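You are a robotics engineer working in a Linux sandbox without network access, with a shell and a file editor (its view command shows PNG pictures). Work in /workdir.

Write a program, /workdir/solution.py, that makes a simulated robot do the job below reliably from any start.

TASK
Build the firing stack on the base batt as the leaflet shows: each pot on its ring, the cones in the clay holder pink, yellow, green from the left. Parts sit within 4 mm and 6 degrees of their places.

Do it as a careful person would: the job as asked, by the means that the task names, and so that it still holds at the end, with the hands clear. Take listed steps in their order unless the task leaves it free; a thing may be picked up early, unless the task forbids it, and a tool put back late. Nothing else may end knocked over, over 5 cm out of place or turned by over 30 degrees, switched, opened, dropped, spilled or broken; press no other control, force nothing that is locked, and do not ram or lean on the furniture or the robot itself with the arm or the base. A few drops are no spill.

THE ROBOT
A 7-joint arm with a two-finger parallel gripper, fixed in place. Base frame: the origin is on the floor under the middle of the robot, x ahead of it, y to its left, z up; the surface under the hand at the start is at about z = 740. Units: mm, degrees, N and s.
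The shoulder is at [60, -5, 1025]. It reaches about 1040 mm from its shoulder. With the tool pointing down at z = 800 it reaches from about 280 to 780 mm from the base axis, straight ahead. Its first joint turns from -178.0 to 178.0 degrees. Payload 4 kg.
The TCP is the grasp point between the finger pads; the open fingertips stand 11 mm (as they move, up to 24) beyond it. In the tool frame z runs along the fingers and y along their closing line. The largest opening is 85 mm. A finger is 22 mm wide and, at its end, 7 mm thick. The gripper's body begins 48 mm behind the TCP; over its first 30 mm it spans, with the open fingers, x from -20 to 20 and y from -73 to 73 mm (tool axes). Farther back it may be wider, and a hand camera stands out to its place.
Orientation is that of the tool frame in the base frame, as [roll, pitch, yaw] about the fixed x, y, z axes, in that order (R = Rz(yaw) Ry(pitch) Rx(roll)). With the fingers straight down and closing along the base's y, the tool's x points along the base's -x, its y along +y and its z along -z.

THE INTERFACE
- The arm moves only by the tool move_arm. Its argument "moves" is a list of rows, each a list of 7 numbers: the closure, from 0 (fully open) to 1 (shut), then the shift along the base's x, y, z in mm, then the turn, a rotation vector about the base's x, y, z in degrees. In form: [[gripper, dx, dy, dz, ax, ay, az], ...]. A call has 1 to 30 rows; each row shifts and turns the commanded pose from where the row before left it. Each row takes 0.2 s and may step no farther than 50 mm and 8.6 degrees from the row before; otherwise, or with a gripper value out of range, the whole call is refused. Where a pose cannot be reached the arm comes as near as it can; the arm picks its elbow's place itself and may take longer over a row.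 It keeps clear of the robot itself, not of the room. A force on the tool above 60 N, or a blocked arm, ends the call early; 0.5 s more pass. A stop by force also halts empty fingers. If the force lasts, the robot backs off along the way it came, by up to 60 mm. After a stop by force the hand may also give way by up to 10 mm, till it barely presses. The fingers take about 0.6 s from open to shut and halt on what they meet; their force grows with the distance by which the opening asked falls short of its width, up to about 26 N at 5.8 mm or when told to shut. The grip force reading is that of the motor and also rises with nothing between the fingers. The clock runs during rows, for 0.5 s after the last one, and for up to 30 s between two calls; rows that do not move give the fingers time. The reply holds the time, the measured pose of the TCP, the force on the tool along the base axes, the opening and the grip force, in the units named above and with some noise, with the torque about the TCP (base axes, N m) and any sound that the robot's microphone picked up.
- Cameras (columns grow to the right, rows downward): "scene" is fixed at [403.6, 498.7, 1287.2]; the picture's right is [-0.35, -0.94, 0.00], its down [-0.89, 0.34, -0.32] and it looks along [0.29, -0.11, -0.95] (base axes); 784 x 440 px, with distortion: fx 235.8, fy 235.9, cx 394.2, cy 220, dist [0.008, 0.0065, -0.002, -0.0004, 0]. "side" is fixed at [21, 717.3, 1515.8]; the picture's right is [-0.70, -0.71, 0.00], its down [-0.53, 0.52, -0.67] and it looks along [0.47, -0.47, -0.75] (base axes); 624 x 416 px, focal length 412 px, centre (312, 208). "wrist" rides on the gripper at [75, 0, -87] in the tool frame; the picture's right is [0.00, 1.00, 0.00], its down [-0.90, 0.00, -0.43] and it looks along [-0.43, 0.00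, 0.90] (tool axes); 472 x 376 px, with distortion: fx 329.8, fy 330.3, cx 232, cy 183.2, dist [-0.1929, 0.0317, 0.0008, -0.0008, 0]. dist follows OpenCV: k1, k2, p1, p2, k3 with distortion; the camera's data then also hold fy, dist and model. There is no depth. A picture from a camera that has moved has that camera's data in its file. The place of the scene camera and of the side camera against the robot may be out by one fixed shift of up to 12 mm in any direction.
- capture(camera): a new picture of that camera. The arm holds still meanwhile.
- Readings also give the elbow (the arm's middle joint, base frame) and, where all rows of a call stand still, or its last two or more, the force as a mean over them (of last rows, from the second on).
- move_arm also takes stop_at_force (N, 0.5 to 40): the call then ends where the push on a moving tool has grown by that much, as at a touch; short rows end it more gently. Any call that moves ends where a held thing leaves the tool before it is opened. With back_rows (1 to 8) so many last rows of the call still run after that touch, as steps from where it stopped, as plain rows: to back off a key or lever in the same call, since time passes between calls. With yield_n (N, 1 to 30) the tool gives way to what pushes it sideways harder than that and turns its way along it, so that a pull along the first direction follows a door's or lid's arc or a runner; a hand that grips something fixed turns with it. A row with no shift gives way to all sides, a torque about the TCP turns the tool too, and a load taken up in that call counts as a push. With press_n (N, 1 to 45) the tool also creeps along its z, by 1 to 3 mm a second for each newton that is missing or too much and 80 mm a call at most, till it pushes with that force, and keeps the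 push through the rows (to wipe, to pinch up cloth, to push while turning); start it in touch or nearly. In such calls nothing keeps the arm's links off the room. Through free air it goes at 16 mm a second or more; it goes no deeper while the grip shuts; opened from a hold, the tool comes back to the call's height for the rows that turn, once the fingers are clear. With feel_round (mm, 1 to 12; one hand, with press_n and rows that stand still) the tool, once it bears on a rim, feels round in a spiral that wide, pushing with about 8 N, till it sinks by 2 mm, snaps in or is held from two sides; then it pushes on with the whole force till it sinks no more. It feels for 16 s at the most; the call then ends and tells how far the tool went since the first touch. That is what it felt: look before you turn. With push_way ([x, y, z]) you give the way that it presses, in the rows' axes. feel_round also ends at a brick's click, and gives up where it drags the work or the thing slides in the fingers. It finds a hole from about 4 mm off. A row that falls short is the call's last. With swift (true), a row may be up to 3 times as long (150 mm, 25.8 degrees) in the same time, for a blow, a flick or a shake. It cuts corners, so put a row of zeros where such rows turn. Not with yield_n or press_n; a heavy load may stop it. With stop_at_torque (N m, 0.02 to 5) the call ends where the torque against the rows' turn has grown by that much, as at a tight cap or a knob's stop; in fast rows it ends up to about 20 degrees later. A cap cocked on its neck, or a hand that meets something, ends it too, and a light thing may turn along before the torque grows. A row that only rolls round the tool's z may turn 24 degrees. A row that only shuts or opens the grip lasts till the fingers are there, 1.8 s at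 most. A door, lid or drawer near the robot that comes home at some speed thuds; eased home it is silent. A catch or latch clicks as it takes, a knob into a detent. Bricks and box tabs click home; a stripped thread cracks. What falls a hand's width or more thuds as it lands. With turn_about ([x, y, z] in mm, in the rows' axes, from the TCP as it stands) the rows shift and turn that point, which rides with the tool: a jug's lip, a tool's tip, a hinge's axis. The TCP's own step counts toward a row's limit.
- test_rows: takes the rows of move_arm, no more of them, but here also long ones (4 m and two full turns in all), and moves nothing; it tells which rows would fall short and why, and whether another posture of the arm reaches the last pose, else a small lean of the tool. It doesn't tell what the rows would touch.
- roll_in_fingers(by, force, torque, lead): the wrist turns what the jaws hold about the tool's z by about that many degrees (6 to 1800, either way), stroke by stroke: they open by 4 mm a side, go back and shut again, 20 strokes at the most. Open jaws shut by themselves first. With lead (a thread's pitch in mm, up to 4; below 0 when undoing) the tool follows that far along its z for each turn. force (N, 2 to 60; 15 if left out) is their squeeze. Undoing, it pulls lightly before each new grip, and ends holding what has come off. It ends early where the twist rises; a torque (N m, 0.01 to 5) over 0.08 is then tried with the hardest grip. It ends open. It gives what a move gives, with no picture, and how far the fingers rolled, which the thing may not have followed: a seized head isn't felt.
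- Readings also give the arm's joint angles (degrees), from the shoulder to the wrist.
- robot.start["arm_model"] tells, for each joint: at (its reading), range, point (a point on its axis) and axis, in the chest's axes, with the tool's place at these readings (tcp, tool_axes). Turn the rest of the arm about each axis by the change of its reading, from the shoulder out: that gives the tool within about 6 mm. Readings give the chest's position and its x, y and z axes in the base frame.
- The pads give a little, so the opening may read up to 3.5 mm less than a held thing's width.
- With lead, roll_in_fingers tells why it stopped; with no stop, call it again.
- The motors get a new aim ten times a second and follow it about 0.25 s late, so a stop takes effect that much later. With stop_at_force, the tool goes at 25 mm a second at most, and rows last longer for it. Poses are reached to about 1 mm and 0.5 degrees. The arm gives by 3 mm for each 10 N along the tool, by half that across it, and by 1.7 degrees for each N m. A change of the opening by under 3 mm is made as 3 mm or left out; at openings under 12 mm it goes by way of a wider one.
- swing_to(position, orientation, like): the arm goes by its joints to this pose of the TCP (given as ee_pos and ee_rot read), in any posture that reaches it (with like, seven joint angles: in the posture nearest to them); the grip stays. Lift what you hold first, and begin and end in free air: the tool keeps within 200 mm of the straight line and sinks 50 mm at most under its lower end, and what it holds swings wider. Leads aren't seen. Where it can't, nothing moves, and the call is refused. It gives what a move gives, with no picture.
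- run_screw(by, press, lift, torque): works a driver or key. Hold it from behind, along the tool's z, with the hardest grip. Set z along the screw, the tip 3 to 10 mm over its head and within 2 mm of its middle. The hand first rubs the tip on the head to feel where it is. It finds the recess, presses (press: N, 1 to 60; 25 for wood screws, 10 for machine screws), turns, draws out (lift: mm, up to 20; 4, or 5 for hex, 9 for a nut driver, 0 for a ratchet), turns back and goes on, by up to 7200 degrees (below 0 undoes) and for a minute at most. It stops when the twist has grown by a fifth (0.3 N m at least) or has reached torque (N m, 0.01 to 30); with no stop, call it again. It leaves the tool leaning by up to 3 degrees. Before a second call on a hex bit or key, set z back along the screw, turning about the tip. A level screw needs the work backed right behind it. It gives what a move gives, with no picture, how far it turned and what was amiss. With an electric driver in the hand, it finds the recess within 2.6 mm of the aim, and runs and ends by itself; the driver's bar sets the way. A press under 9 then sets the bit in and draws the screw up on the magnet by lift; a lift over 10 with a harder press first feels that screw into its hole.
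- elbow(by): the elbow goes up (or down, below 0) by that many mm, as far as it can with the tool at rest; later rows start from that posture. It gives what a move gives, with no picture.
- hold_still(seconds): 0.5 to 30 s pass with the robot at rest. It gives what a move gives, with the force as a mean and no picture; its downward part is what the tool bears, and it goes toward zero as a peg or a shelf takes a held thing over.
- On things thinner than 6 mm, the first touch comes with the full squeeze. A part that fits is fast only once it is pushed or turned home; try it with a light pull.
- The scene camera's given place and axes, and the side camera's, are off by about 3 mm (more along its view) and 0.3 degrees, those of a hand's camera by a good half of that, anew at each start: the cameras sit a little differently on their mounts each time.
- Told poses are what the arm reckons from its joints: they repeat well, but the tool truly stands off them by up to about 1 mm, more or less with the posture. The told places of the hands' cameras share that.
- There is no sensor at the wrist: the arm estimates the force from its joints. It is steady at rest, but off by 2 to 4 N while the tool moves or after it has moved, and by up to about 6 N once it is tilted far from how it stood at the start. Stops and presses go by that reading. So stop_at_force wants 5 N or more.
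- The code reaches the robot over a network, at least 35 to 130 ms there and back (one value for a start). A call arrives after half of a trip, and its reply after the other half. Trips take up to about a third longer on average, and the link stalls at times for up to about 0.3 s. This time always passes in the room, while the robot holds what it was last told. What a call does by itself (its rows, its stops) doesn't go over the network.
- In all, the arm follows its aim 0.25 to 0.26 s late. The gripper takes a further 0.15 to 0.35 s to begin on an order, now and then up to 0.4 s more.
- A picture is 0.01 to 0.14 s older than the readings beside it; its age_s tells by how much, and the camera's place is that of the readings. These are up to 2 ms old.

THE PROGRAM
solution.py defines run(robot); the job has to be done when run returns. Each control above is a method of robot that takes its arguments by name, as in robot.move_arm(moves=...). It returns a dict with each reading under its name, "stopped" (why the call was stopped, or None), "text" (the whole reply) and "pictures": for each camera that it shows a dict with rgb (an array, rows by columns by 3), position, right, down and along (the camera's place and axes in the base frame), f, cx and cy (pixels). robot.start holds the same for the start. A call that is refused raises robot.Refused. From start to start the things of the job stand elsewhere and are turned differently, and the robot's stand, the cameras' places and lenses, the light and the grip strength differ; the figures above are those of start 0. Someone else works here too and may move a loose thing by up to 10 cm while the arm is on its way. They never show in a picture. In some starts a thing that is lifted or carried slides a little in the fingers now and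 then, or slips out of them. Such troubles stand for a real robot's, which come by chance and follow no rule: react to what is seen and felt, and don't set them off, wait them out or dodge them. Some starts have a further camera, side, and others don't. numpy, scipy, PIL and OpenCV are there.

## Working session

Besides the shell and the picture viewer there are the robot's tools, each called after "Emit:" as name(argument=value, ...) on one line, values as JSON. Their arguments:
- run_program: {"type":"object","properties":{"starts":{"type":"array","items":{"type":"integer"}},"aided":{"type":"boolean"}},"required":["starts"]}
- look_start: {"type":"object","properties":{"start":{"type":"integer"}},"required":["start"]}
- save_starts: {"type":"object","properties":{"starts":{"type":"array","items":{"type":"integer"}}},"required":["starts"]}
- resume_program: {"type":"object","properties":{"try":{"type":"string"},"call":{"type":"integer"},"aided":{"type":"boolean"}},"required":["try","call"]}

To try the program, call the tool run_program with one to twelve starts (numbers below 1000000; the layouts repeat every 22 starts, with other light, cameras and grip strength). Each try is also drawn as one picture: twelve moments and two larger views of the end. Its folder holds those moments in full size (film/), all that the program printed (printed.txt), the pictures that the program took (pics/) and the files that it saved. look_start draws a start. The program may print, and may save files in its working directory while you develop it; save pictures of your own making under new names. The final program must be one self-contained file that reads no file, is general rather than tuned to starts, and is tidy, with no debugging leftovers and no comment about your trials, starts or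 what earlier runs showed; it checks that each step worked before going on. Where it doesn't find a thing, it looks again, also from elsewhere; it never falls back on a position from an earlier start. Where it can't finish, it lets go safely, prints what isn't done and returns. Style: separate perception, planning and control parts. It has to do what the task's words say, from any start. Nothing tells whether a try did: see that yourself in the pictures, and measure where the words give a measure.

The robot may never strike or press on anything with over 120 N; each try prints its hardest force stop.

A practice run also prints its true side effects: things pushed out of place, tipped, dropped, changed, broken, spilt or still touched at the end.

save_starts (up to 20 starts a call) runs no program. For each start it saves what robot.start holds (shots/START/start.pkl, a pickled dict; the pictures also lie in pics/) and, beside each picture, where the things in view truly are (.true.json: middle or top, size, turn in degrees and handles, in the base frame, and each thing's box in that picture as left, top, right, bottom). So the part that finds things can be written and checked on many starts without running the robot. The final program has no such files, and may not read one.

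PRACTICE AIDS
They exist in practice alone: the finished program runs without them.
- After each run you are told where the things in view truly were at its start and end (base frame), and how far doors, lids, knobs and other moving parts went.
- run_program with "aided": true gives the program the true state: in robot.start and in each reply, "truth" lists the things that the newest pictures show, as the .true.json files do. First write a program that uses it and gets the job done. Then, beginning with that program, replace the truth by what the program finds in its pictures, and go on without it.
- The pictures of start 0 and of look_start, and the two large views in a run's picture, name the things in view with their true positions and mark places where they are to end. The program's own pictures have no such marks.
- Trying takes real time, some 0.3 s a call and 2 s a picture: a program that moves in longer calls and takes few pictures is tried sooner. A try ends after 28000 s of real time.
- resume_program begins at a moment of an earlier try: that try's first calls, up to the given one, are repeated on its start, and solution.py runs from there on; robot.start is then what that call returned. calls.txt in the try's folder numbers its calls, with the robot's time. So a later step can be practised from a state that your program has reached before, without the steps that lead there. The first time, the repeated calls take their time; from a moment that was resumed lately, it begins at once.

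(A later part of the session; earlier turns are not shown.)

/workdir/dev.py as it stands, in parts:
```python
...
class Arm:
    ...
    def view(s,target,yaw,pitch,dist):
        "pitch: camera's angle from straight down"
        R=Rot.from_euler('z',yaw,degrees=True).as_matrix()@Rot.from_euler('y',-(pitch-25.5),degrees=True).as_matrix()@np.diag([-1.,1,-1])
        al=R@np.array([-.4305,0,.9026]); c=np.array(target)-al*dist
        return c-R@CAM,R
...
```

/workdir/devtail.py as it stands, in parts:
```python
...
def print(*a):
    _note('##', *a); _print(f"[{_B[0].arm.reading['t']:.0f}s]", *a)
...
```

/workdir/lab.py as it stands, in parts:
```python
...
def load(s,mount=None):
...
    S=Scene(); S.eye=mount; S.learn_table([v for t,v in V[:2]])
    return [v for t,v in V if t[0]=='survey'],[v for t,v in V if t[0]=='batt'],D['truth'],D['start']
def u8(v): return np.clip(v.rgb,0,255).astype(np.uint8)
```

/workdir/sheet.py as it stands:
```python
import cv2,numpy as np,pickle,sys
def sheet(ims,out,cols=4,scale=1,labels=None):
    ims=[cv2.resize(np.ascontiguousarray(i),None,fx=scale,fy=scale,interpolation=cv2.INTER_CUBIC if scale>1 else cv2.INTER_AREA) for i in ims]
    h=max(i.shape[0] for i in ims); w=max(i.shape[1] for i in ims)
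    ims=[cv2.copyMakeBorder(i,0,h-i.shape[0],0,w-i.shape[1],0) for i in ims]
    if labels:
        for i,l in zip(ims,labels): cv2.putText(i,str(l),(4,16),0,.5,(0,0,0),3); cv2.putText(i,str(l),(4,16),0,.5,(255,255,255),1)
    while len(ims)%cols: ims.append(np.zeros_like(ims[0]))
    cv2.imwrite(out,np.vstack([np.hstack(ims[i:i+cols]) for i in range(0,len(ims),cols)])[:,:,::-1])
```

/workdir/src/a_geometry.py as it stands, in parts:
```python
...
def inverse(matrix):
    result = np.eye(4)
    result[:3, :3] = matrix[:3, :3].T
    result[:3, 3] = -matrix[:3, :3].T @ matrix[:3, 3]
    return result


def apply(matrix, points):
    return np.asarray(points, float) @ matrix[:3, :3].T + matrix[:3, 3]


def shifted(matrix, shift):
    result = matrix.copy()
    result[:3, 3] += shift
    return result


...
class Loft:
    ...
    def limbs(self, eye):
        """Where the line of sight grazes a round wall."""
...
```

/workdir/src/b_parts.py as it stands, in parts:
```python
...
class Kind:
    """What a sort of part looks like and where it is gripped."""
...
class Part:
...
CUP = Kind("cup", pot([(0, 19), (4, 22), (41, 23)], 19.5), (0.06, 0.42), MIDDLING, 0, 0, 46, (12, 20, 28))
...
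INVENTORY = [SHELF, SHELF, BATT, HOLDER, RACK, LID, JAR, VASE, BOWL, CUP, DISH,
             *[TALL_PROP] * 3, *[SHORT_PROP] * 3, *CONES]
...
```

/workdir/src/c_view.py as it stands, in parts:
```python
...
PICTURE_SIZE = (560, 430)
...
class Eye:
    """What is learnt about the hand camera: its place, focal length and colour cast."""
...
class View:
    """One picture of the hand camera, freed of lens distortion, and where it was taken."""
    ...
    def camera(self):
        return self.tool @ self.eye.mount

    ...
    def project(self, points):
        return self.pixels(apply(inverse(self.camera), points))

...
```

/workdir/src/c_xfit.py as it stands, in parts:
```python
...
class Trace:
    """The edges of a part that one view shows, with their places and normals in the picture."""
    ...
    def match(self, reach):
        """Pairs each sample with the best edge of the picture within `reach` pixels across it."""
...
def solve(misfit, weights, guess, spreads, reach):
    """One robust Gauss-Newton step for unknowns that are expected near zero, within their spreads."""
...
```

```bash
cd /workdir && cat src/d_kinematics.py src/e_planner.py src/f_arm.py
```

```text
# ======================================================================================
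# Planning: the arm
# ======================================================================================

TOOL_DOWN = np.diag([-1.0, 1.0, -1.0, 1.0])
UPPER_ARM, FOREARM, WRIST_TO_TCP = 420.8, 314.4, 309.0


def tool_pose(position, yaw, lean=0.0):
    """The fingers point down, the camera looks toward `yaw`; a lean raises the camera's side."""
    return upright(*position, yaw) @ pose(turn=(0, lean, 0)) @ TOOL_DOWN


class Kinematics:
    """What the arm reaches with its elbow up, and paths that swing round its shoulder."""

    def __init__(self, start):
        foot, shoulder = start["arm_model"]["point"][:2]
        self.shoulder = np.array(start["chest position"]) + (foot[0], foot[1], shoulder[2])

    def polar(self, tool):
        """Azimuth, radius, height, spin (0..360, 180 in the wrist's middle) and lean of a pose."""
        offset = tool[:3, 3] - self.shoulder
        azimuth = np.degrees(np.arctan2(offset[1], offset[0]))
        local = upright(0, 0, 0, -azimuth) @ tool @ TOOL_DOWN
        lean = unit(np.cross(UP, local[:3, 2])) * tilt_of(local)
        spin = yaw_of(pose(turn=-lean) @ local) % 360
        return np.array([azimuth, np.hypot(*offset[:2]), tool[2, 3], spin, *lean[:2]])

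    def from_polar(self, azimuth, radius, height, spin, lean_x=0.0, lean_y=0.0):
        base = upright(*self.shoulder[:2], 0, azimuth)
        return base @ pose((radius, 0, height), (lean_x, lean_y, 0)) @ tool_pose((0, 0, 0), spin)

    def posture(self, tool):
        """The distance from shoulder to wrist, the wrist's bend and its roll."""
        along = tool[:3, 2]
        wrist = tool[:3, 3] - WRIST_TO_TCP * along - self.shoulder
        span = np.linalg.norm(wrist)
        cosine = (span ** 2 + FOREARM ** 2 - UPPER_ARM ** 2) / (2 * span * FOREARM)
        slope = np.arcsin(wrist[2] / span) - np.arccos(np.clip(cosine, -1, 1))
        outward = unit(wrist * (1, 1, 0))
        forearm = outward * np.cos(slope) + UP * np.sin(slope)
        hinge = unit(np.cross(along, forearm))
        bend = angle_between(forearm, along) * np.sign(np.dot(hinge, np.cross(outward, UP)))
        return span, bend, np.degrees(np.arctan2(-hinge @ tool[:3, 0], hinge @ tool[:3, 1]))

    def strain(self, tool):
        """Zero for an easy pose, about one near the arm's limits, infinite beyond them."""
        span, bend, roll = self.posture(tool)
        spin = self.polar(tool)[3] - 180
        if not 290 < span < 722 or not 8 < bend < 112 or max(abs(roll), abs(spin)) > 158:
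            return np.inf
        beyond = ((span - 680) / 40, (330 - span) / 40, (28 - bend) / 15, (max(abs(roll), abs(spin)) - 110) / 35)
        return float(np.sum(np.maximum(beyond, 0) ** 2))

    def drawn_in(self, tool):
        """The pose, drawn toward the shoulder until the arm reaches it."""
        outward = unit((tool[:3, 3] - self.shoulder) * (1, 1, 0))
        for _ in range(60):
            if self.posture(tool)[0] < 722:
                break
            tool = shifted(tool, -4 * outward)
        return tool

    def swing(self, start, end, spin=None):
        """Poses from start to end round the shoulder; `spin` tells how far the wrist is wound."""
        first, last = self.polar(start), self.polar(end)
        if spin is not None:
            first[3] = spin + wrap(first[3] - spin)
        return [self.from_polar(*(first + (last - first) * k)) for k in np.linspace(0, 1, 25)]
# ======================================================================================
# Planning: grasps, routes and viewpoints
# ======================================================================================

APPROACH = 65.0       # how far before a grasp the hand stops to look
LIFT = 28.0           # how far a part goes straight up or down over its place
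RELEASE_PLAY = 9.0    # by how much the fingers open to let go
LEANS = (0, 12, 22, 32, 42)


def hand_points(opening):
    return np.vstack([*finger_links(round(opening)), HAND_BODY])


def backed(tool, distance):
    return shifted(tool, -distance * tool[:3, 2])


def grip_on(kind, height, yaw, lean):
    """The tool in the part's frame, with the pads across its axis and their lowest corners at `height`."""
    bite = min(12.0, (kind.shape.height - height) / 2)
    level = height + bite * np.cos(np.radians(lean)) + 11 * abs(np.sin(np.radians(lean)))
    return backed(tool_pose((0, 0, level), yaw, lean), finger_reach(kind.grip_width) - bite)


def nearest_twin(goal, actual, period):
    """Of the poses in which a symmetric part fills its place, the one nearest to the actual pose."""
    turn = yaw_of(inverse(goal) @ actual)
    return goal @ upright(0, 0, 0, turn - wrap(turn, period) if period else turn)


@dataclass
class Grasp:
    """The tool's pose in the part's frame, the opening on the way in, and the part's final pose."""
    grip: np.ndarray
    opening: float
    goal: np.ndarray
    cost: float


class Planner:
    def __init__(self, kinematics, scene):
        self.arm, self.scene = kinematics, scene

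    def clearance(self, points, ignored=(), horizon=30.0):
        """The least distance from these points to any part."""
        least, low, high = horizon, points.min(0), points.max(0)
        for part in self.scene.parts:
            shape = part.kind.shape
            if part in ignored or np.linalg.norm(part.middle - np.clip(part.middle, low, high)) > shape.bound + least:
                continue
            local = apply(inverse(part.pose), points)
            local = local[((local > shape.box[0] - least) & (local < shape.box[1] + least)).all(1)]
            if len(local):
                least = min(least, shape.gap(local).min())
        return least

    def crowding(self, part, placed, tool, opening):
        """Zero where the hand has room to come and go; infinite where it would touch something."""
        hand = apply(tool, hand_points(opening))
        way = np.vstack([hand - tool[:3, 2] * back for back in (0, 12, 30, APPROACH)])
        room = min(self.clearance(way, (part,)), 4 * (hand[:, 2].min() - self.scene.table))
        own = part.kind.shape.gap(apply(inverse(placed), way)).min()
        if room < 1.5 or own < 0.8:
            return np.inf
        outward = unit((placed[:3, 3] - self.arm.shoulder) * (1, 1, 0))
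        overhang = ((hand - placed[:3, 3]) @ outward - 0.58 * (hand[:, 2] - self.scene.table)).max()
        overhang *= np.linalg.norm((placed[:3, 3] - self.arm.shoulder)[:2]) > 600
        return (max(12 - room, 0) / 5) ** 2 + (max(overhang - part.kind.shape.radius - 10, 0) / 15) ** 2

    def pick_cost(self, part, grip):
        """The cost of taking a part by this grip, and the opening for it."""
        tool, kind = part.pose @ grip, part.kind
        strain = max(self.arm.strain(tool), self.arm.strain(shifted(tool, LIFT * UP)),
                     self.arm.strain(backed(tool, APPROACH)))
        if strain == np.inf:
            return np.inf, 0.0
        openings = [min(kind.grip_width + play, FULL_OPENING) for play in ((10,) if kind is SHELF else (22, 11))]
        return min((strain + self.crowding(part, part.pose, tool, opening) + 0.7 * rank, opening)
                   for rank, opening in enumerate(openings))

    def place_cost(self, part, goal, grip):
        tool = goal @ grip
        strain = max(self.arm.strain(tool), self.arm.strain(shifted(tool, 2 * LIFT * UP)),
                     self.arm.strain(backed(tool, APPROACH)))
        if strain == np.inf:
            return np.inf
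        return strain + self.crowding(part, goal, tool, part.kind.grip_width + RELEASE_PLAY)

    def grasp(self, part, goal):
        """The best grasp by which the part can be both taken and set down at the goal, or None."""
        kind, best = part.kind, Grasp(None, 0, None, np.inf)
        for (rank, height), lean in itertools.product(enumerate(kind.grip_heights), LEANS):
            style = 0.8 * rank + (lean / 25) ** 2
            if style > best.cost:
                continue
            grips = {yaw: grip_on(kind, height, yaw, lean) for yaw in kind.grip_yaws}
            picks = {yaw: self.pick_cost(part, grip) for yaw, grip in grips.items()}
            if style + min(picks.values())[0] >= best.cost:
                continue
            places = {yaw: self.place_cost(part, goal, grip) for yaw, grip in grips.items()}
            spins = [{yaw: self.arm.polar(at @ grip)[3] for yaw, grip in grips.items()} for at in (part.pose, goal)]
            for first, second in itertools.product(grips, grips):
                turning = abs(spins[0][first] - spins[1][second]) / 400 + abs(spins[0][first] - 180) / 600
                cost = style + picks[first][0] + places[second] + turning
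                if cost < best.cost and not (kind.period and (second - first) % kind.period):
                    best = Grasp(grips[first], picks[first][1], goal @ upright(0, 0, 0, second - first), cost)
        return best if best.cost < np.inf else None

    def route(self, start, end, spin, opening, load=None):
        """Legs that lead up, round the shoulder and down, over all that stands in between."""
        body = hand_points(opening)[::3]
        if load:
            body = np.vstack([body, apply(inverse(start) @ load.pose, load.kind.shape.surface[::2])])

        def room(poses):
            return min(self.clearance(apply(tool, body), (load,), 22) for tool in poses)

        needed, best = min(room([start, end]), 21) - 1, (-np.inf, None)
        swing = self.arm.swing(start, end, spin)
        for height in np.arange(min(start[2, 3], end[2, 3]), self.scene.table + 380, 20):
            raised = [self.arm.drawn_in(shifted(tool, max(height - tool[2, 3], 0) * UP)) for tool in swing]
            legs = [[self.arm.drawn_in(between(start, raised[0], k)) for k in (0.25, 0.5, 0.75, 1)], raised[1:],
                    [self.arm.drawn_in(between(raised[-1], end, k)) for k in (0.25, 0.5, 0.75)] + [end]]
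            slack = min(room(legs[0] + legs[2]) - needed, room(legs[1]) - (needed if close(start, end) else 20))
            best = max(best, (slack, legs), key=lambda entry: entry[0])
            if slack >= 0:
                break
        return best[1] or [swing[1:]]

    def viewpoint(self, target, distance, spin):
        """A pose from which the camera has the target in the free part of its picture."""
        azimuth = self.arm.polar(tool_pose(target, 0))[0]
        sight = CAMERA_MOUNT[:3, 3] + distance * unit(np.array([-0.3, 0, 1]))
        options = []
        for lean in (0, 10, 20, 30, 40, 50, -10, -20):
            tool = self.arm.from_polar(azimuth, 0, 0, spin, 0, -lean)
            tool[:3, 3] = target - tool[:3, :3] @ sight
            options.append((self.arm.strain(tool) + abs(lean) / 40, tool))
        return self.arm.drawn_in(min(options, key=lambda option: option[0])[1])


def close(start, end):
    return np.linalg.norm(start[:2, 3] - end[:2, 3]) < 25
# ======================================================================================
# Control: moving the arm
# ======================================================================================

def paced(path, step, turn):
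    """Poses along a path, one for each row, that start and end gently."""
    legs = [max(np.linalg.norm(b[:3, 3] - a[:3, 3]) / step, np.linalg.norm(turn_of(b @ inverse(a))) / turn, 1e-6)
            for a, b in zip(path, path[1:])]
    marks = np.concatenate([[0], np.cumsum(legs)])
    if marks[-1] < 1e-3:
        return []
    count = int(np.ceil(marks[-1] + min(marks[-1], 1.5)))
    speeds = np.minimum(np.minimum(np.arange(count), np.arange(count)[::-1]) + 1, 2.5) / 2.5
    while marks[-1] > speeds.sum():
        speeds = np.insert(speeds, len(speeds) // 2, 1.0)
    places = np.interp(np.cumsum(speeds) / speeds.sum() * marks[-1], marks, np.arange(len(path)))
    legs = np.minimum(places.astype(int), len(path) - 2)
    return [between(path[leg], path[leg + 1], place - leg) for leg, place in zip(legs, places)]


class Arm:
    """Turns poses into rows, and keeps track of the commanded pose that rows start from."""

    def __init__(self, robot):
        self.robot = robot
        self.reading = robot.start
        self.aim = self.tool
        self.opening = FULL_OPENING

    @property
    def tool(self):
        turn = Rotation.from_euler("xyz", self.reading["ee_rot"], degrees=True)
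        return pose(self.reading["ee_pos"], turn.as_rotvec(degrees=True))

    @property
    def width(self):
        return self.reading["width"]

    @property
    def spin(self):
        return self.reading["joint angles"][6] + 180

    def send(self, poses, **options):
        """Runs one row for each pose. Returns whether the arm got through them."""
        for first in range(0, len(poses), 30):
            rows, closure = [], float(np.clip(1 - self.opening / FULL_OPENING, 0, 1))
            for target in poses[first:first + 30]:
                step = [*(target[:3, 3] - self.aim[:3, 3]), *turn_of(target @ inverse(self.aim))]
                rows.append([closure] + [round(float(value), 3) for value in step])
                self.aim = target
            self.reading = self.robot.move_arm(moves=rows, **options)
            if self.reading["stopped"] or "out of reach" in self.reading["text"]:
                self.aim = self.tool
                return False
        self.aim = between(self.aim, self.tool, 0.3)
        return True

    def follow(self, *legs, step=45.0, **options):
        """Goes along each leg, a list of poses, slowing at its end."""
        poses = [self.aim]
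        for leg in legs:
            poses += paced([poses[-1], *leg], step, 8.2)
        return self.send(poses[1:] + poses[-1:], **options)

    def set_opening(self, opening):
        self.opening = opening
        self.send([self.aim])

    def picture(self):
        return self.robot.capture(camera="wrist")["pictures"]["wrist"]
```

```bash
cd /workdir && cat src/g_builder.py devtail.py build.sh lab.py
```

```text
# ======================================================================================
# Control: building the stack
# ======================================================================================

SWEEP_RADIUS, SWEEP_HEIGHT, SWEEP_STEP = 540.0, 350.0, 22.0
TOUCH = 6.0                                     # N
KNOWN_BASE = (1.5, 1.5, 0.3, 0.1, 0.1, 1.5)     # spreads of shift and turn
IN_HAND = (1.0, 1.0, 0.6, 1.5, 1.5, 3.0)
SET_DOWN = (3.0, 3.0, 1.5, 1.0, 1.0, 5.0)
NUDGES = [(0, 0), (0, 0), (0.9, 0), (-0.9, 0), (0, 0.9), (0, -0.9)]


class Setback(Exception):
    """A try at a step failed; the step may be tried again."""


class Builder:
    def __init__(self, robot):
        self.arm = Arm(robot)
        self.kinematics = Kinematics(robot.start)
        self.scene = Scene()
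        self.planner = Planner(self.kinematics, self.scene)
        self.placed = {}
        self.load, self.grip = None, None

    # ---- moving and looking

    def travel(self, tool):
        arm = self.arm
        return arm.follow(*self.planner.route(arm.aim, tool, arm.spin, max(arm.opening, arm.width), self.load))

    def look(self):
        if self.load:
            self.load.pose = self.arm.tool @ inverse(self.grip)
        return View(self.arm.picture(), self.arm.tool, self.arm.width, self.scene.eye)

    def look_at(self, target, distance, spins):
        """Views of a place from several sides."""
        self.arm.opening = FULL_OPENING
        views = []
        for spin in sorted(spins, reverse=self.arm.spin > 180):
            self.travel(self.planner.viewpoint(target, distance, spin))
            views.append(self.look())
        return views

    def sweep(self):
        """Views of the whole table: the hand swings along it, there and back, looking ahead."""
        self.arm.opening = FULL_OPENING
        azimuth = home = self.kinematics.polar(self.arm.tool)[0]
        way, views = (1 if self.arm.spin < 180 else -1), []
        for turns in range(3):
            while turns < 2 or (home - azimuth) * way > SWEEP_STEP / 2:
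                self.travel(self.kinematics.from_polar(azimuth, SWEEP_RADIUS, self.scene.table + SWEEP_HEIGHT, 180 - 90 * way))
                views.append(self.look())
                self.scene.learn_table(views)
                ahead = np.array([self.kinematics.from_polar(azimuth + way * angle, radius, self.scene.table, 0)[:3, 3]
                                  for angle in (14, 18, 22, 26) for radius in range(400, 800, 25)])
                following = azimuth + way * SWEEP_STEP
                if self.scene.table_share(views[-1], ahead) < 0.25 or abs(following - home) > 135 or abs(following) > 160:
                    break
                azimuth = following
            way = -way
        return views

    def survey(self):
        """Finds the batt, calibrates the camera on it, then finds all other parts."""
        scene, views = self.scene, self.sweep()
        middle = np.mean([view.camera[:3, 3] for view in views], axis=0)
        scene.parts[:] = [part for part in scene.discover([SHELF, SHELF, BATT], ColourMap(views, middle, 700, 2.5))
                          if part.kind is BATT]
        if not scene.parts:
            raise Setback("the batt was not found")
        batt = self.placed["batt"] = scene.parts[0]
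        close = self.look_at(batt.middle, 240, (85, 180, 275))
        calibrate(batt, close + best_views(views, batt), scene.eye)
        scene.table = batt.pose[2, 3]
        scene.discover([kind for kind in INVENTORY if kind is not BATT], ColourMap(views + close, batt.middle, 680, 2.5))

    def find_again(self, part):
        """Looks for a part round the place where it was last seen, then over the whole table."""
        scene = self.scene
        scene.parts.remove(part)
        spot = np.append(part.pose[:2, 3], scene.table)
        found = scene.discover([part.kind], ColourMap(self.look_at(spot, 360, (120, 240)), spot, 260, 2.0))
        found = found or scene.discover([part.kind], ColourMap(self.sweep(), self.placed["batt"].middle, 700, 2.5))
        if not found:
            raise Setback(f"the {part.kind.name} was not found")
        part.pose = found[0].pose
        scene.parts[scene.parts.index(found[0])] = part

    # ---- taking a part

    def approach(self, part, goal):
        """Brings the open hand before the part, where it has just been seen. Returns the grasp."""
        turns = {0: (0,), 120: range(-50, 61, 10)}.get(part.kind.period, (-3, 0, 3))
        for _ in range(5):
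            grasp = self.planner.grasp(part, goal)
            if grasp is None:
                return None
            self.arm.opening = grasp.opening
            self.travel(backed(part.pose @ grasp.grip, APPROACH))
            view, expected = self.look(), part.pose
            if not self.scene.track(part, [view], STANDING, 7, turns):
                self.find_again(part)
            elif np.linalg.norm(part.pose[:3, 3] - expected[:3, 3]) < 4 and abs(yaw_of(inverse(expected) @ part.pose)) < 6:
                return grasp
        raise Setback(f"the {part.kind.name} does not stay in place")

    def take(self, part, grasp):
        arm, tool = self.arm, part.pose @ grasp.grip
        reached = arm.follow([backed(tool, APPROACH - 15)], [tool], step=8, stop_at_force=TOUCH + 2)
        if reached:
            arm.set_opening(0)
        if not reached or abs(arm.width - part.kind.grip_width + 1) > 4.5:
            self.let_go(grasp.opening)
            raise Setback(f"the fingers missed the {part.kind.name}")
        self.scene.track(part, [self.look()], (2, 2, 0.2, 0.7, 0.7, 5), 3)
        self.load, self.grip = part, inverse(part.pose) @ arm.tool
        arm.follow([shifted(arm.aim, LIFT * UP)], step=14)
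        self.check_load()

    def check_load(self):
        part = self.load
        part.pose = self.arm.tool @ inverse(self.grip)
        if self.arm.width < part.kind.grip_width - 9:
            self.load = None
            self.find_again(part)
            raise Setback(f"the {part.kind.name} slipped out of the fingers")

    def let_go(self, opening):
        arm, self.load = self.arm, None
        arm.set_opening(opening)
        arm.follow([backed(arm.aim, APPROACH)], step=20)

    # ---- setting it down

    def goal_of(self, step):
        return self.placed[step.base].pose @ pose(step.place)

    def tool_for(self, step, height):
        """The tool's pose that holds the load upright, this high over its place."""
        goal = nearest_twin(self.goal_of(step), self.load.pose, step.kind.period)
        return shifted(goal, height * UP) @ self.grip

    def sight(self, step):
        """Measures the load in the fingers and the part that it goes on, in the same picture."""
        self.check_load()
        view, load = self.look(), self.load
        self.scene.track(load, [view], IN_HAND)
        if load.support < 0.5:
            self.scene.track(load, [view], np.array(IN_HAND) * 4, 12, range(-15, 16, 5), view.tool[:3, [2, 0]].T)
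        self.grip = inverse(load.pose) @ view.tool
        self.scene.track(self.placed[step.base], [view], KNOWN_BASE, 3)

    def seat(self, step):
        """Lowers the load until it bears, and tries again where it stops on a rim."""
        arm = self.arm
        self.sight(step)
        for nudge in NUDGES:
            for _ in range(3):
                arm.follow([self.tool_for(step, step.entry + 4)], step=10)
                self.sight(step)
                if np.linalg.norm((self.tool_for(step, 0) - arm.tool)[:2, 3]) < 1.5:
                    break
            over, under = (shifted(self.tool_for(step, height), (*nudge, 0)) for height in (step.entry + 2, -5))
            arm.follow([over], [under], step=2, stop_at_force=TOUCH)
            self.check_load()
            if self.load.pose[2, 3] - self.goal_of(step)[2, 3] < max(step.entry / 2, 3):
                return True
            arm.follow([shifted(arm.aim, 5 * UP)])
        return False

    def sits_right(self, step, part):
        goal = nearest_twin(self.goal_of(step), part.pose, step.kind.period)
        error = inverse(goal) @ part.pose
        return np.linalg.norm(error[:2, 3]) < 2.5 and abs(error[2, 3]) < 3.5 and np.linalg.norm(turn_of(error)) < 5

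    def build(self, step, part):
        grasp = self.approach(part, self.goal_of(step))
        if grasp is None:
            raise Setback(f"no grasp suits the {part.kind.name}")
        self.take(part, grasp)
        self.travel(shifted(grasp.goal, (step.entry + LIFT) * UP) @ self.grip)
        self.seat(step)
        self.let_go(self.arm.width + RELEASE_PLAY)
        view = self.look()
        self.scene.track(self.placed[step.base], [view], KNOWN_BASE)
        if not self.scene.track(part, [view], SET_DOWN, 3) or not self.sits_right(step, part):
            raise Setback(f"the {step.name} does not sit right")
        self.placed[step.name] = part

    def spare(self, kind):
        parts = [part for part in self.scene.parts if part.kind is kind and part not in self.placed.values()]
        if not parts:
            raise Setback(f"no {kind.name} was found")
        return parts[0]

    def run(self):
        self.survey()
        for step in STEPS:
            part = self.spare(step.kind)
            for _ in range(4):
                try:
                    self.build(step, part)
                    break
                except Setback as setback:
                    print(f"{step.name}: {setback}")
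            else:
                raise Setback(f"{step.name} and all later steps")
        self.look_at(self.placed["top shelf"].middle, 330, (180,))


def run(robot):
    try:
        Builder(robot).run()
        print("The stack is built.")
    except Setback as setback:
        print(f"Not done: {setback}")


# ---------------- development logging (not part of the final program)
import pickle as _pk, sys as _sys, traceback as _tb
_LOG = dict(views=[], tracks=[], moves=[], notes=[]); _B = []
_print = print
def _note(*a):
    _LOG['notes'].append(f"{_B[0].arm.reading['t']:6.1f} v{len(_LOG['views'])-1:<3d} " + ' '.join(map(str, a)))
def print(*a):
    _note('##', *a); _print(f"[{_B[0].arm.reading['t']:.0f}s]", *a)
def _f(a, n=1): return '(' + ' '.join(f'{x:.{n}f}' for x in np.ravel(a)) + ')'
_vi = View.__init__
def _vinit(self, picture, tool, opening, eye):
    _vi(self, picture, tool, opening, eye); self.index = len(_LOG['views'])
    _LOG['views'].append(dict(picture=picture, tool=tool, opening=opening, eye=(eye.mount, eye.zoom, eye.table_warmth), truth=_LOG.get('truth'), by=_sys._getframe(2).f_code.co_name,
                              parts=[(p.kind.name, p.pose) for p in _B[0].scene.parts], t=_B[0].arm.reading['t']))
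View.__init__ = _vinit
def _pic(self):
    o = self.robot.capture(camera='wrist'); _LOG['truth'] = o.get('truth'); return o['pictures']['wrist']
Arm.picture = _pic
_tr = Scene.track
def _track(self, part, views, spreads, *a, **k):
    p0 = part.pose; ok = _tr(self, part, views, spreads, *a, **k); D = inverse(p0) @ part.pose; by = _sys._getframe(1).f_code.co_name
    _LOG['tracks'].append(dict(view=views[0].index, kind=part.kind.name, before=p0, after=part.pose, ok=ok, support=part.support, by=by, spreads=spreads, parts=[(p.kind.name, p.pose) for p in self.parts if p is not part]))
    _note('  track', by, part.kind.name, 'ok' if ok else 'LOST', f's{part.support:.2f} c{getattr(part, "tint", 0):.2f} d', _f(part.pose[:3, 3] - p0[:3, 3]), _f(turn_of(D)))
    return ok
Scene.track = _track
_sd = Arm.send
def _send(self, poses, **o):
    ok = _sd(self, poses, **o); r = self.reading
    _LOG['moves'].append(dict(target=poses[-1], tool=self.tool, ok=ok, reading={k: v for k, v in r.items() if k not in ('pictures', 'truth')}, options=o, n=len(poses)))
    heard = [l for l in r['text'].split('\n') if 'sound' in l or 'heard' in l]
    if not ok or heard: _note('  move', 'ok' if ok else 'STOP', str(r['stopped'])[:70], 'left', _f(poses[-1][:3, 3] - self.tool[:3, 3]), 'F', _f(r['ft_force']), 'w', r['width'], heard or '', 'q', _f(r['joint angles'], 0) if not r['stopped'] else '')
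    return ok
Arm.send = _send
def _wrap(name, show):
    f = getattr(Builder, name)
    def g(self, *a, **k):
        r = f(self, *a, **k); _note(name, show(self, r, *a)); return r
    setattr(Builder, name, g)
def _err(b, step, part):
    e = inverse(nearest_twin(b.goal_of(step), part.pose, step.kind.period)) @ part.pose; return step.name + ' ' + _f(e[:3, 3]) + _f(turn_of(e))
_wrap('survey', lambda b, r: f"{len(b.scene.parts)} table {b.scene.table:.1f} zoom {b.scene.eye.zoom:.4f} weak {[(p.kind.name, round(p.worth, 2)) for p in sorted(b.scene.parts, key=lambda p: p.worth)[:3]]}")
_wrap('take', lambda b, r, part, g: f"{part.kind.name} w {b.arm.width} cost {g.cost:.1f} lean {180 - tilt_of(g.grip):.0f} polar {_f(b.kinematics.polar(b.arm.tool)[:4], 0)} q {_f(b.arm.reading['joint angles'], 0)}")
_wrap('seat', lambda b, r, step, *a: f"{r} {_err(b, step, b.load)}")
_wrap('sits_right', lambda b, r, step, part: f"{r} {_err(b, step, part)}")
_wrap('find_again', lambda b, r, part, *a: f"{part.kind.name} {_f(part.pose[:3, 3])} tilt {tilt_of(part.pose):.0f}")
_bi = Builder.__init__
def _binit(self, robot): _bi(self, robot); _B[:] = [self]
Builder.__init__ = _binit
_run = run
def run(robot):
    try:
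        _run(robot)
    except Exception:
        _print(_tb.format_exc()[-900:]); _note(_tb.format_exc()); raise
    finally:
        _LOG['start'] = {k: v for k, v in robot.start.items() if k != 'pictures'}; _LOG['placed'] = {n: p.pose for n, p in _B[0].placed.items()}
        _pk.dump(_LOG, open('log.pkl', 'wb')); open('notes.txt', 'w').write('\n'.join(_LOG['notes']) + '\n')
#!/bin/bash
cd /workdir; python3 - "$1" <<'PY'
import glob,sys
s='\n\n'.join(open(f).read().rstrip('\n')+'\n' for f in sorted(glob.glob('src/*.py')))
if sys.argv[1]!='final': s+=open('devtail.py').read()
compile(s,'solution.py','exec'); open('solution.py','w').write(s); print(s.count('\n'),'lines')
PY
import glob,pickle,time,sys
from sheet import sheet
for f in sorted(glob.glob('/workdir/src/*.py')): exec(compile(open(f).read(),f,'exec'))
np.set_printoptions(suppress=True,precision=2,linewidth=200)
SURVEYS={int(d.split('start')[1]):d for d in glob.glob('/workdir/runs/007_*')+glob.glob('/workdir/runs/009_*')}
def eepose(r): return pose(r['ee_pos'],Rotation.from_euler('xyz',r['ee_rot'],degrees=True).as_rotvec(degrees=True))
def load(s,mount=None):
    D=pickle.load(open(SURVEYS[s]+'/log.pkl','rb')); mount=mount or Eye(CAMERA_MOUNT)
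    V=[(t,View(p,eepose(r),r['width'],mount)) for t,p,r in D['log']]
    S=Scene(); S.eye=mount; S.learn_table([v for t,v in V[:2]])
    return [v for t,v in V if t[0]=='survey'],[v for t,v in V if t[0]=='batt'],D['truth'],D['start']
def u8(v): return np.clip(v.rgb,0,255).astype(np.uint8)
```

```bash
cd /workdir && cat sheet.py; grep -n "def shapefit" -A45 core0.py; grep -n "def draw" -A22 core0.py; ls runs; sed -n '/lower shelf/,$p' runs/010_start0/notes.txt | cut -c1-170 | head -70; head -5 runs/010_start0/notes.txt
```

```text
import cv2,numpy as np,pickle,sys
def sheet(ims,out,cols=4,scale=1,labels=None):
    ims=[cv2.resize(np.ascontiguousarray(i),None,fx=scale,fy=scale,interpolation=cv2.INTER_CUBIC if scale>1 else cv2.INTER_AREA) for i in ims]
    h=max(i.shape[0] for i in ims); w=max(i.shape[1] for i in ims)
    ims=[cv2.copyMakeBorder(i,0,h-i.shape[0],0,w-i.shape[1],0) for i in ims]
    if labels:
        for i,l in zip(ims,labels): cv2.putText(i,str(l),(4,16),0,.5,(0,0,0),3); cv2.putText(i,str(l),(4,16),0,.5,(255,255,255),1)
    while len(ims)%cols: ims.append(np.zeros_like(ims[0]))
    cv2.imwrite(out,np.vstack([np.hstack(ims[i:i+cols]) for i in range(0,len(ims),cols)])[:,:,::-1])
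62:def shapefit(place,P,reaches=(4,3,2,2,1.5),quiet=False):
63-    "P: dict name->(value,sigma); place(dict)->items"
64-    names=list(P); x0=np.array([P[k][0] for k in names],float); sig=np.array([P[k][1] for k in names],float); x=x0.copy()
65-    f=lambda x: place(dict(zip(names,x)))
66-    def allsamples(s,T): return np.vstack([s.fixed]+[l.limbs(inverse(T)[:3,3]) for l in s.solids])
67-    for reach in reaches:
68-        items=f(x); M=[match(v,s,T,reach) for v,s,T in items]
69-        def res(x,idx=None):
70-            out=[]
71-            for k,((v,s,T),m) in enumerate(zip(f(x),M)):
72-                if m is None: continue
73-                A=allsamples(s,T); key=lambda S:np.c_[S[:,:3],S[:,3:6]*5,S[:,6:12]*2]
74-                j=cKDTree(key(A)).query(key(m['S']))[1]; p=A[j,:3]; p=p+A[j,3:6]*((m['S'][:,:3]-p)*A[j,3:6]).sum(1)[:,None]
75-                out.append(((v.pixels(apply(T,p))-m['target'])*m['n']).sum(1))
76-            return np.concatenate(out)
77-        r0=res(x); J=np.stack([(res(x+np.eye(len(x))[i]*.03)-r0)/.03 for i in range(len(x))],1); w0=np.concatenate([m['w'] for m in M if m]); d=np.zeros(len(x))
78-        for it in range(6):
79-            r=r0+J@d; c=reach*(1 if it==0 else .4); w=w0/(1+(r/c)**2)**2; A=J.T@(J*w[:,None])+np.diag(1/sig**2); d=-np.linalg.solve(A,J.T@(w*r0)+(x-x0)/sig**2)
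80-        x=x+d
81-    r=r0+J@d; sd=np.sqrt(np.diag(np.linalg.inv(A)))
82-    if not quiet: print('rms',round(np.sqrt((w*r*r).sum()/w.sum()),3),' '.join(f'{k}={a:.2f}({b:.2f})' for k,a,b in zip(names,x,sd)))
83-    return dict(zip(names,x))
42:def draw(v,shape,T,scale=4,m=None,margin=12):
43-    m=m or match(v,shape,T,2)
44-    if m is None: return np.zeros((10,10,3),np.uint8)
45-    lo=np.maximum(m['uv'].min(0)-margin,0).astype(int); hi=np.minimum(m['uv'].max(0)+margin,v.size).astype(int)
46-    im=cv2.resize(v.rgb[lo[1]:hi[1],lo[0]:hi[0]],None,fx=scale,fy=scale,interpolation=cv2.INTER_CUBIC)
47-    for p,w,o in zip(m['uv'],m['w'],m['off']):
48-        c=((p-lo+.5)*scale-.5)*16; cv2.circle(im,(int(c[0]),int(c[1])),24,(0,255,0) if w>.3 and abs(o)<.7 else (255,0,255),-1,cv2.LINE_AA,4)
49-    return im
50-def adjust(place,sig,reaches,x=None,ret=False):
51-    sig=np.array(sig,float); x=np.zeros(len(sig)) if x is None else x
52-    for reach in reaches:
53-        items=place(x); M=[match(v,s,T,reach) for v,s,T in items]
54-        def res(x): return np.concatenate([((v.pixels(apply(T,m['S'][:,:3]))-m['target'])*m['n']).sum(1) for (v,s,T),m in zip(place(x),M) if m])
55-        r0=res(x); J=np.stack([(res(x+np.eye(len(x))[i]*.01)-r0)/.01 for i in range(len(x))],1); w0=np.concatenate([m['w'] for m in M if m]); d=np.zeros(len(x))
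56-        for it in range(5):
57-            r=r0+J@d; c=reach*(1 if it==0 else .3); w=w0/(1+(r/c)**2)**2; A=J.T@(J*w[:,None])+np.diag(1/sig**2); d=-np.linalg.solve(A,J.T@(w*r0)+x/sig**2)
58-        x=x+d
59-    r=r0+J@d
60-    return x,np.sqrt((w*r*r).sum()/w.sum()),np.mean((np.abs(r)<1)*w0),M
61-from scipy.spatial import cKDTree
62-def shapefit(place,P,reaches=(4,3,2,2,1.5),quiet=False):
63-    "P: dict name->(value,sigma); place(dict)->items"
64-    names=list(P); x0=np.array([P[k][0] for k in names],float); sig=np.array([P[k][1] for k in names],float); x=x0.copy()
002_start1
003_start0
004_start0
005_start0
006_start0
007_start0
007_start1
007_start2
008_start0
009_start10
009_start11
009_start14
009_start16
009_start19
009_start3
009_start5
009_start8
010_start0
010_start1
 303.3 v70  seat True lower shelf (-0.8 -0.4 0.3)(-0.3 0.1 -0.0)
 306.3 v71    track build batt ok s0.82 c0.30 d (-0.2 -0.9 0.0) (-0.0 -0.0 -0.1)
 306.3 v71    track build shelf ok s0.81 c0.58 d (0.2 -0.4 0.1) (-0.1 -0.0 -0.0)
 306.3 v71  sits_right True lower shelf (-1.1 -0.9 0.5)(-0.4 0.1 0.0)
 311.2 v72    track approach dish ok s0.62 c0.93 d (0.3 -1.1 0.2) (-0.0 0.0 -0.1)
 317.0 v73    track take dish ok s0.47 c0.84 d (-0.4 -0.4 0.1) (-0.5 0.4 -0.0)
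 318.7 v73  take dish w 54.7 cost 2.0 lean 0 polar (67 635 792 143) q (57 61 -24 59 24 65 -50)
 323.6 v74    track sight dish ok s0.50 c0.92 d (0.3 -0.1 0.7) (-0.2 -0.0 0.0)
 323.6 v74    track sight dish ok s0.52 c0.92 d (0.5 -0.3 0.7) (0.4 -0.6 -0.0)
 323.6 v74    track sight shelf ok s0.74 c0.57 d (-0.2 -0.2 0.0) (0.0 0.0 -0.0)
 325.7 v75    track sight dish ok s0.58 c0.93 d (0.0 0.0 0.1) (-0.1 0.0 0.0)
 325.7 v75    track sight shelf ok s0.73 c0.55 d (0.1 -0.2 0.2) (0.0 0.0 0.0)
 328.1 v75    move STOP stopped in row 8: the force on the tool changed by as much as was aske left (-0.4 -0.3 -6.0) F (0.0 -0.3 -0.2) w 54.7  q 
 328.1 v75  seat True dish (-0.0 0.5 1.0)(-0.1 -0.1 -0.0)
 331.1 v76    track build shelf ok s0.80 c0.64 d (0.1 -0.1 0.0) (0.0 -0.1 0.1)
 331.1 v76    track build dish ok s0.64 c0.97 d (-0.3 -0.0 -0.5) (-0.1 -0.0 0.0)
 331.1 v76  sits_right True dish (-0.2 0.2 0.6)(-0.1 -0.2 -0.0)
 334.2 v77    track approach cup ok s0.42 c0.91 d (0.5 0.1 -0.1) (-0.0 0.0 0.0)
 340.2 v78    track take cup LOST s0.33 c0.65 d (0.0 0.0 0.0) (0.0 0.0 0.0)
 341.9 v78  take cup w 45.2 cost 0.0 lean 0 polar (-21 582 801 186) q (-28 52 -14 74 13 56 -3)
 346.2 v79    track sight cup LOST s0.32 c0.67 d (0.0 0.0 0.0) (0.0 0.0 0.0)
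 346.2 v79    track sight cup ok s0.61 c0.90 d (-4.0 -2.6 -4.9) (0.4 1.3 0.0)
 346.2 v79    track sight shelf ok s0.72 c0.46 d (0.3 -0.2 -0.2) (-0.0 0.0 -0.1)
 348.1 v80    track sight cup ok s0.66 c0.93 d (0.1 -0.1 -0.2) (-0.2 -0.1 -0.0)
 348.1 v80    track sight shelf ok s0.64 c0.44 d (-0.2 0.1 -0.1) (-0.0 0.0 -0.0)
 350.9 v80  seat True cup (0.0 -0.1 -4.7)(0.2 0.1 -0.0)
 353.6 v81    track build shelf ok s0.75 c0.48 d (0.1 -0.1 0.0) (0.0 -0.0 0.1)
 353.6 v81    track build cup ok s0.63 c0.95 d (2.6 1.4 -0.3) (-0.3 0.7 0.1)
 353.6 v81  sits_right False cup (2.9 -0.8 -5.0)(-0.1 0.7 0.0)
 353.6 v81  ## cup: the cup does not sit right
 355.6 v82    track approach cup ok s0.60 c0.94 d (-0.1 0.4 0.0) (0.0 0.0 -0.0)
 361.4 v83    track take cup ok s0.49 c0.88 d (-2.6 -0.7 0.1) (0.5 0.8 -0.1)
 363.1 v83  take cup w 44.1 cost 0.0 lean 0 polar (19 352 899 177) q (-5 21 -30 115 14 48 -18)
 364.1 v84    track sight cup ok s0.62 c0.85 d (-0.1 0.2 0.1) (0.3 0.0 -0.0)
 364.1 v84    track sight shelf ok s0.71 c0.44 d (-0.1 0.3 0.1) (0.0 -0.0 -0.0)
 366.1 v85    track sight cup ok s0.58 c0.89 d (-0.0 -0.1 0.0) (-0.1 0.1 -0.0)
 366.1 v85    track sight shelf ok s0.64 c0.41 d (0.2 -0.1 -0.0) (0.0 -0.0 0.1)
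 368.8 v85  seat True cup (-0.1 -0.3 -4.6)(-0.2 0.1 0.0)
 371.8 v86    track build shelf ok s0.71 c0.46 d (-0.1 -0.2 -0.1) (0.0 -0.0 0.0)
 371.8 v86    track build cup ok s0.55 c0.93 d (1.5 0.4 -0.8) (-0.1 -0.2 0.0)
 371.8 v86  sits_right False cup (1.5 -1.1 -5.3)(-0.3 -0.1 -0.0)
 371.8 v86  ## cup: the cup does not sit right
 373.7 v87    track approach cup ok s0.61 c0.95 d (0.1 0.0 -0.1) (-0.0 -0.0 -0.2)
 379.4 v88    track take cup ok s0.57 c0.90 d (-1.5 -0.3 0.0) (0.3 0.3 0.0)
 381.1 v88  take cup w 44.1 cost 0.0 lean 0 polar (19 350 899 177) q (-6 20 -31 116 14 47 -18)
 382.1 v89    track sight cup ok s0.60 c0.85 d (-1.0 -0.4 0.4) (0.7 1.2 0.0)
 382.1 v89    track sight shelf ok s0.72 c0.45 d (0.1 0.1 0.1) (0.0 -0.0 -0.1)
 384.1 v90    track sight cup ok s0.56 c0.89 d (0.1 0.0 0.1) (-0.0 0.0 -0.0)
 384.1 v90    track sight shelf ok s0.65 c0.41 d (0.0 -0.0 -0.1) (0.0 -0.0 0.1)
 386.9 v90  seat True cup (-0.4 0.1 -4.7)(0.2 0.1 -0.0)
 389.9 v91    track build shelf ok s0.73 c0.46 d (-0.1 0.2 0.1) (0.0 -0.0 -0.0)
 389.9 v91    track build cup ok s0.60 c0.93 d (2.1 0.9 0.5) (0.1 0.3 0.1)
 389.9 v91  sits_right False cup (1.7 -1.0 -4.3)(0.3 0.4 -0.0)
 389.9 v91  ## cup: the cup does not sit right
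 391.3 v92    track approach cup ok s0.57 c0.91 d (-0.5 0.0 -0.0) (-0.0 0.0 0.3)
 397.1 v93    track take cup ok s0.42 c0.84 d (-1.1 -0.4 0.0) (0.3 0.4 0.1)
 398.8 v93  take cup w 44.1 cost 0.0 lean 0 polar (19 351 900 178) q (-5 20 -30 116 13 48 -16)
 399.8 v94    track sight cup ok s0.60 c0.86 d (-0.9 -0.4 -0.5) (0.2 0.7 0.0)
 399.8 v94    track sight shelf ok s0.72 c0.44 d (0.1 -0.0 0.1) (0.0 -0.0 0.0)
 401.6 v95    track sight cup ok s0.58 c0.89 d (-0.1 -0.0 -0.2) (0.0 0.0 0.0)
 401.6 v95    track sight shelf ok s0.66 c0.41 d (-0.2 -0.2 0.0) (0.0 -0.0 0.0)
 404.4 v95  seat True cup (0.2 -0.0 -4.9)(-0.0 0.1 0.0)
 407.3 v96    track build shelf ok s0.72 c0.46 d (0.3 0.0 -0.1) (0.0 0.0 0.0)
 407.3 v96    track build cup ok s0.57 c0.93 d (2.2 0.3 0.1) (0.2 0.3 0.0)
 407.3 v96  sits_right False cup (1.7 -1.2 -4.7)(0.2 0.4 -0.0)
 407.3 v96  ## cup: the cup does not sit right
 407.3 v96  ## Not done: cup and all later steps
  56.9 v16  survey 19 table 739.6 zoom 0.9941 weak [('vase', 0.2), ('batt', 0.3), ('cup', 0.35)]
  69.6 v17    track approach cone holder ok s0.96 c0.96 d (-0.0 -0.9 0.0) (0.0 -0.0 -0.0)
  75.2 v18    track take cone holder ok s0.87 c0.93 d (-0.0 0.3 -0.1) (0.0 -0.1 0.2)
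  77.0 v18  take cone holder w 31.9 cost 4.4 lean 0 polar (13 552 796 260) q (-10 56 -44 81 42 60 50)
  81.0 v19    track sight cone holder ok s0.84 c0.84 d (-0.2 -0.0 -0.3) (0.0 -0.3 0.0)
```

```bash
cd /workdir && cat >> lab.py <<'EOF'
from scipy.spatial import cKDTree
def kinds(): return {k.name:k for k in INVENTORY}
def runlog(d):
    L=pickle.load(open(f'/workdir/runs/{d}/log.pkl','rb')); return L
def getview(L,i):
    e=L['views'][i]; v=View(e['picture'],e['tool'],e['opening'],Eye(*e['eye'])); v.index=i; return v
def parts_of(lst): K=kinds(); return [Part(K[n],p) for n,p in lst]
def overlay(v,parts,others=(),scale=3,crop=None,margin=15,dots=True):
    trs=[Trace(v,p,[o for o in others if o is not p]) for p in parts]; trs=[t.match(2) for t in trs if len(t)>0]
    if crop is None and trs:
        px=np.vstack([t.pixels for t in trs]); lo=np.maximum(px.min(0)-margin,0).astype(int); hi=np.minimum(px.max(0)+margin,PICTURE_SIZE).astype(int)
    elif crop is None or crop=='all': lo,hi=np.zeros(2,int),np.array(PICTURE_SIZE)
    else: lo,hi=np.array(crop[:2]),np.array(crop[2:])
    im=cv2.resize(u8(v)[lo[1]:hi[1],lo[0]:hi[0]],None,fx=scale,fy=scale,interpolation=cv2.INTER_CUBIC)
    for t in trs if dots else []:
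        for p,w,q in zip(t.pixels,t.weights,t.targets):
            c=((p-lo+.5)*scale-.5)*16; cv2.circle(im,(int(c[0]),int(c[1])),int(max(12,scale*7)),(0,255,0) if w>.3 and np.linalg.norm(p-q)<.8 else (255,0,255),-1,cv2.LINE_AA,4)
    return im
def shapefit(make,items,P,reaches=(4,3,2,2,1.5),pose_sig=None):
    """make(dict)->Shape; items: list of (view,group,pose,others); each group gets x,y(,z) offsets"""
    groups=sorted({g for v,g,T,o in items}); P=dict(P)
    for g in groups:
        for a,s in zip('xyz',pose_sig or (3,3,.4)): P[f'{a}{g}']=(0,s)
    names=list(P); x0=np.array([P[k][0] for k in names],float); sig=np.array([P[k][1] for k in names],float); x=x0.copy()
    def place(x):
        d=dict(zip(names,x)); sh=make(d); return sh,[shifted(T,[d[a+str(g)] for a in 'xyz']) for v,g,T,o in items]
    key=lambda S:np.c_[S[:,:3],S[:,3:6]*5,S[:,6:12]*2]
    def alls(sh,eye): return np.vstack([sh.fixed]+[l.limbs(eye) for l in sh.solids])
    for reach in reaches:
        sh,Ts=place(x); K=Kind('x',sh,(0,0),(0,0)); trs=[]
        for (v,g,T0,o),T in zip(items,Ts):
            t=Trace(v,Part(K,T),o)
            if len(t)<8: trs.append(None); continue
            t.match(reach); A=alls(sh,apply(inverse(T),v.camera[:3,3])); t.S=A[cKDTree(A[:,:3]).query(t.points)[1]]; trs.append(t)
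        def res(x):
            sh,Ts=place(x); out=[]
            for t,T in zip(trs,Ts):
                if t is None: continue
                A=alls(sh,apply(inverse(T),t.view.camera[:3,3])); j=cKDTree(key(A)).query(key(t.S))[1]; p=A[j,:3]; p=p+A[j,3:6]*((t.S[:,:3]-p)*A[j,3:6]).sum(1)[:,None]
                out.append(((t.view.project(apply(T,p))-t.targets)*t.normals).sum(1))
            return np.concatenate(out)
        r0=res(x); J=np.stack([(res(x+np.eye(len(x))[i]*.03)-r0)/.03 for i in range(len(x))],1); w0=np.concatenate([t.weights for t in trs if t]); d=np.zeros(len(x))
        for it in range(6):
            r=r0+J@d; c=reach*(1 if it==0 else .4); w=w0/(1+(r/c)**2)**2; A=J.T@(J*w[:,None])+np.diag(1/sig**2); d=-np.linalg.solve(A,J.T@(w*r0)+(x-x0)/sig**2)
        x=x+d
    r=r0+J@d; sd=np.sqrt(np.diag(np.linalg.inv(A)))
    print('rms',round(np.sqrt((w*r*r).sum()/w.sum()),3),'sup',round(np.mean(w0*np.exp(-r*r)),2),' '.join(f'{k}={a:.2f}({b:.2f})' for k,a,b in zip(names,x,sd)))
    return place(x)
EOF
cat > t8.py <<'EOF'
from lab import *
L=runlog('010_start0'); L1=runlog('010_start1')
ims=[]
for LL,idx in ((L,(77,78,81)),):
    for i in idx:
        t=[t for t in LL['tracks'] if t['view']==i and t['kind']=='cup'][-1]; v=getview(LL,i); p=Part(CUP,t['after'])
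        ims+= [overlay(v,[p],dots=False,scale=2.5,margin=25)]
print([(t['view'],t['by'],round(t['support'],2)) for t in L1['tracks'] if t['kind']=='cup'])
for t in [t for t in L1['tracks'] if t['kind']=='cup'][:3]:
    ims+=[overlay(getview(L1,t['view']),[Part(CUP,t['after'])],dots=False,scale=2.5,margin=25)]
sheet(ims,'v/a.png',3)
EOF
python3 t8.py
```

```text
[(82, 'approach', 0.3), (85, 'approach', 0.27), (88, 'approach', 0.24), (91, 'approach', 0.25), (94, 'approach', 0.25), (97, 'approach', 0.24), (100, 'approach', 0.25), (103, 'approach', 0.3), (106, 'approach', 0.23), (109, 'approach', 0.26), (112, 'approach', 0.24), (115, 'approach', 0.25), (118, 'approach', 0.24), (121, 'approach', 0.25), (124, 'approach', 0.23), (127, 'approach', 0.26), (130, 'approach', 0.23), (133, 'approach', 0.25), (136, 'approach', 0.23), (139, 'approach', 0.25)]
```

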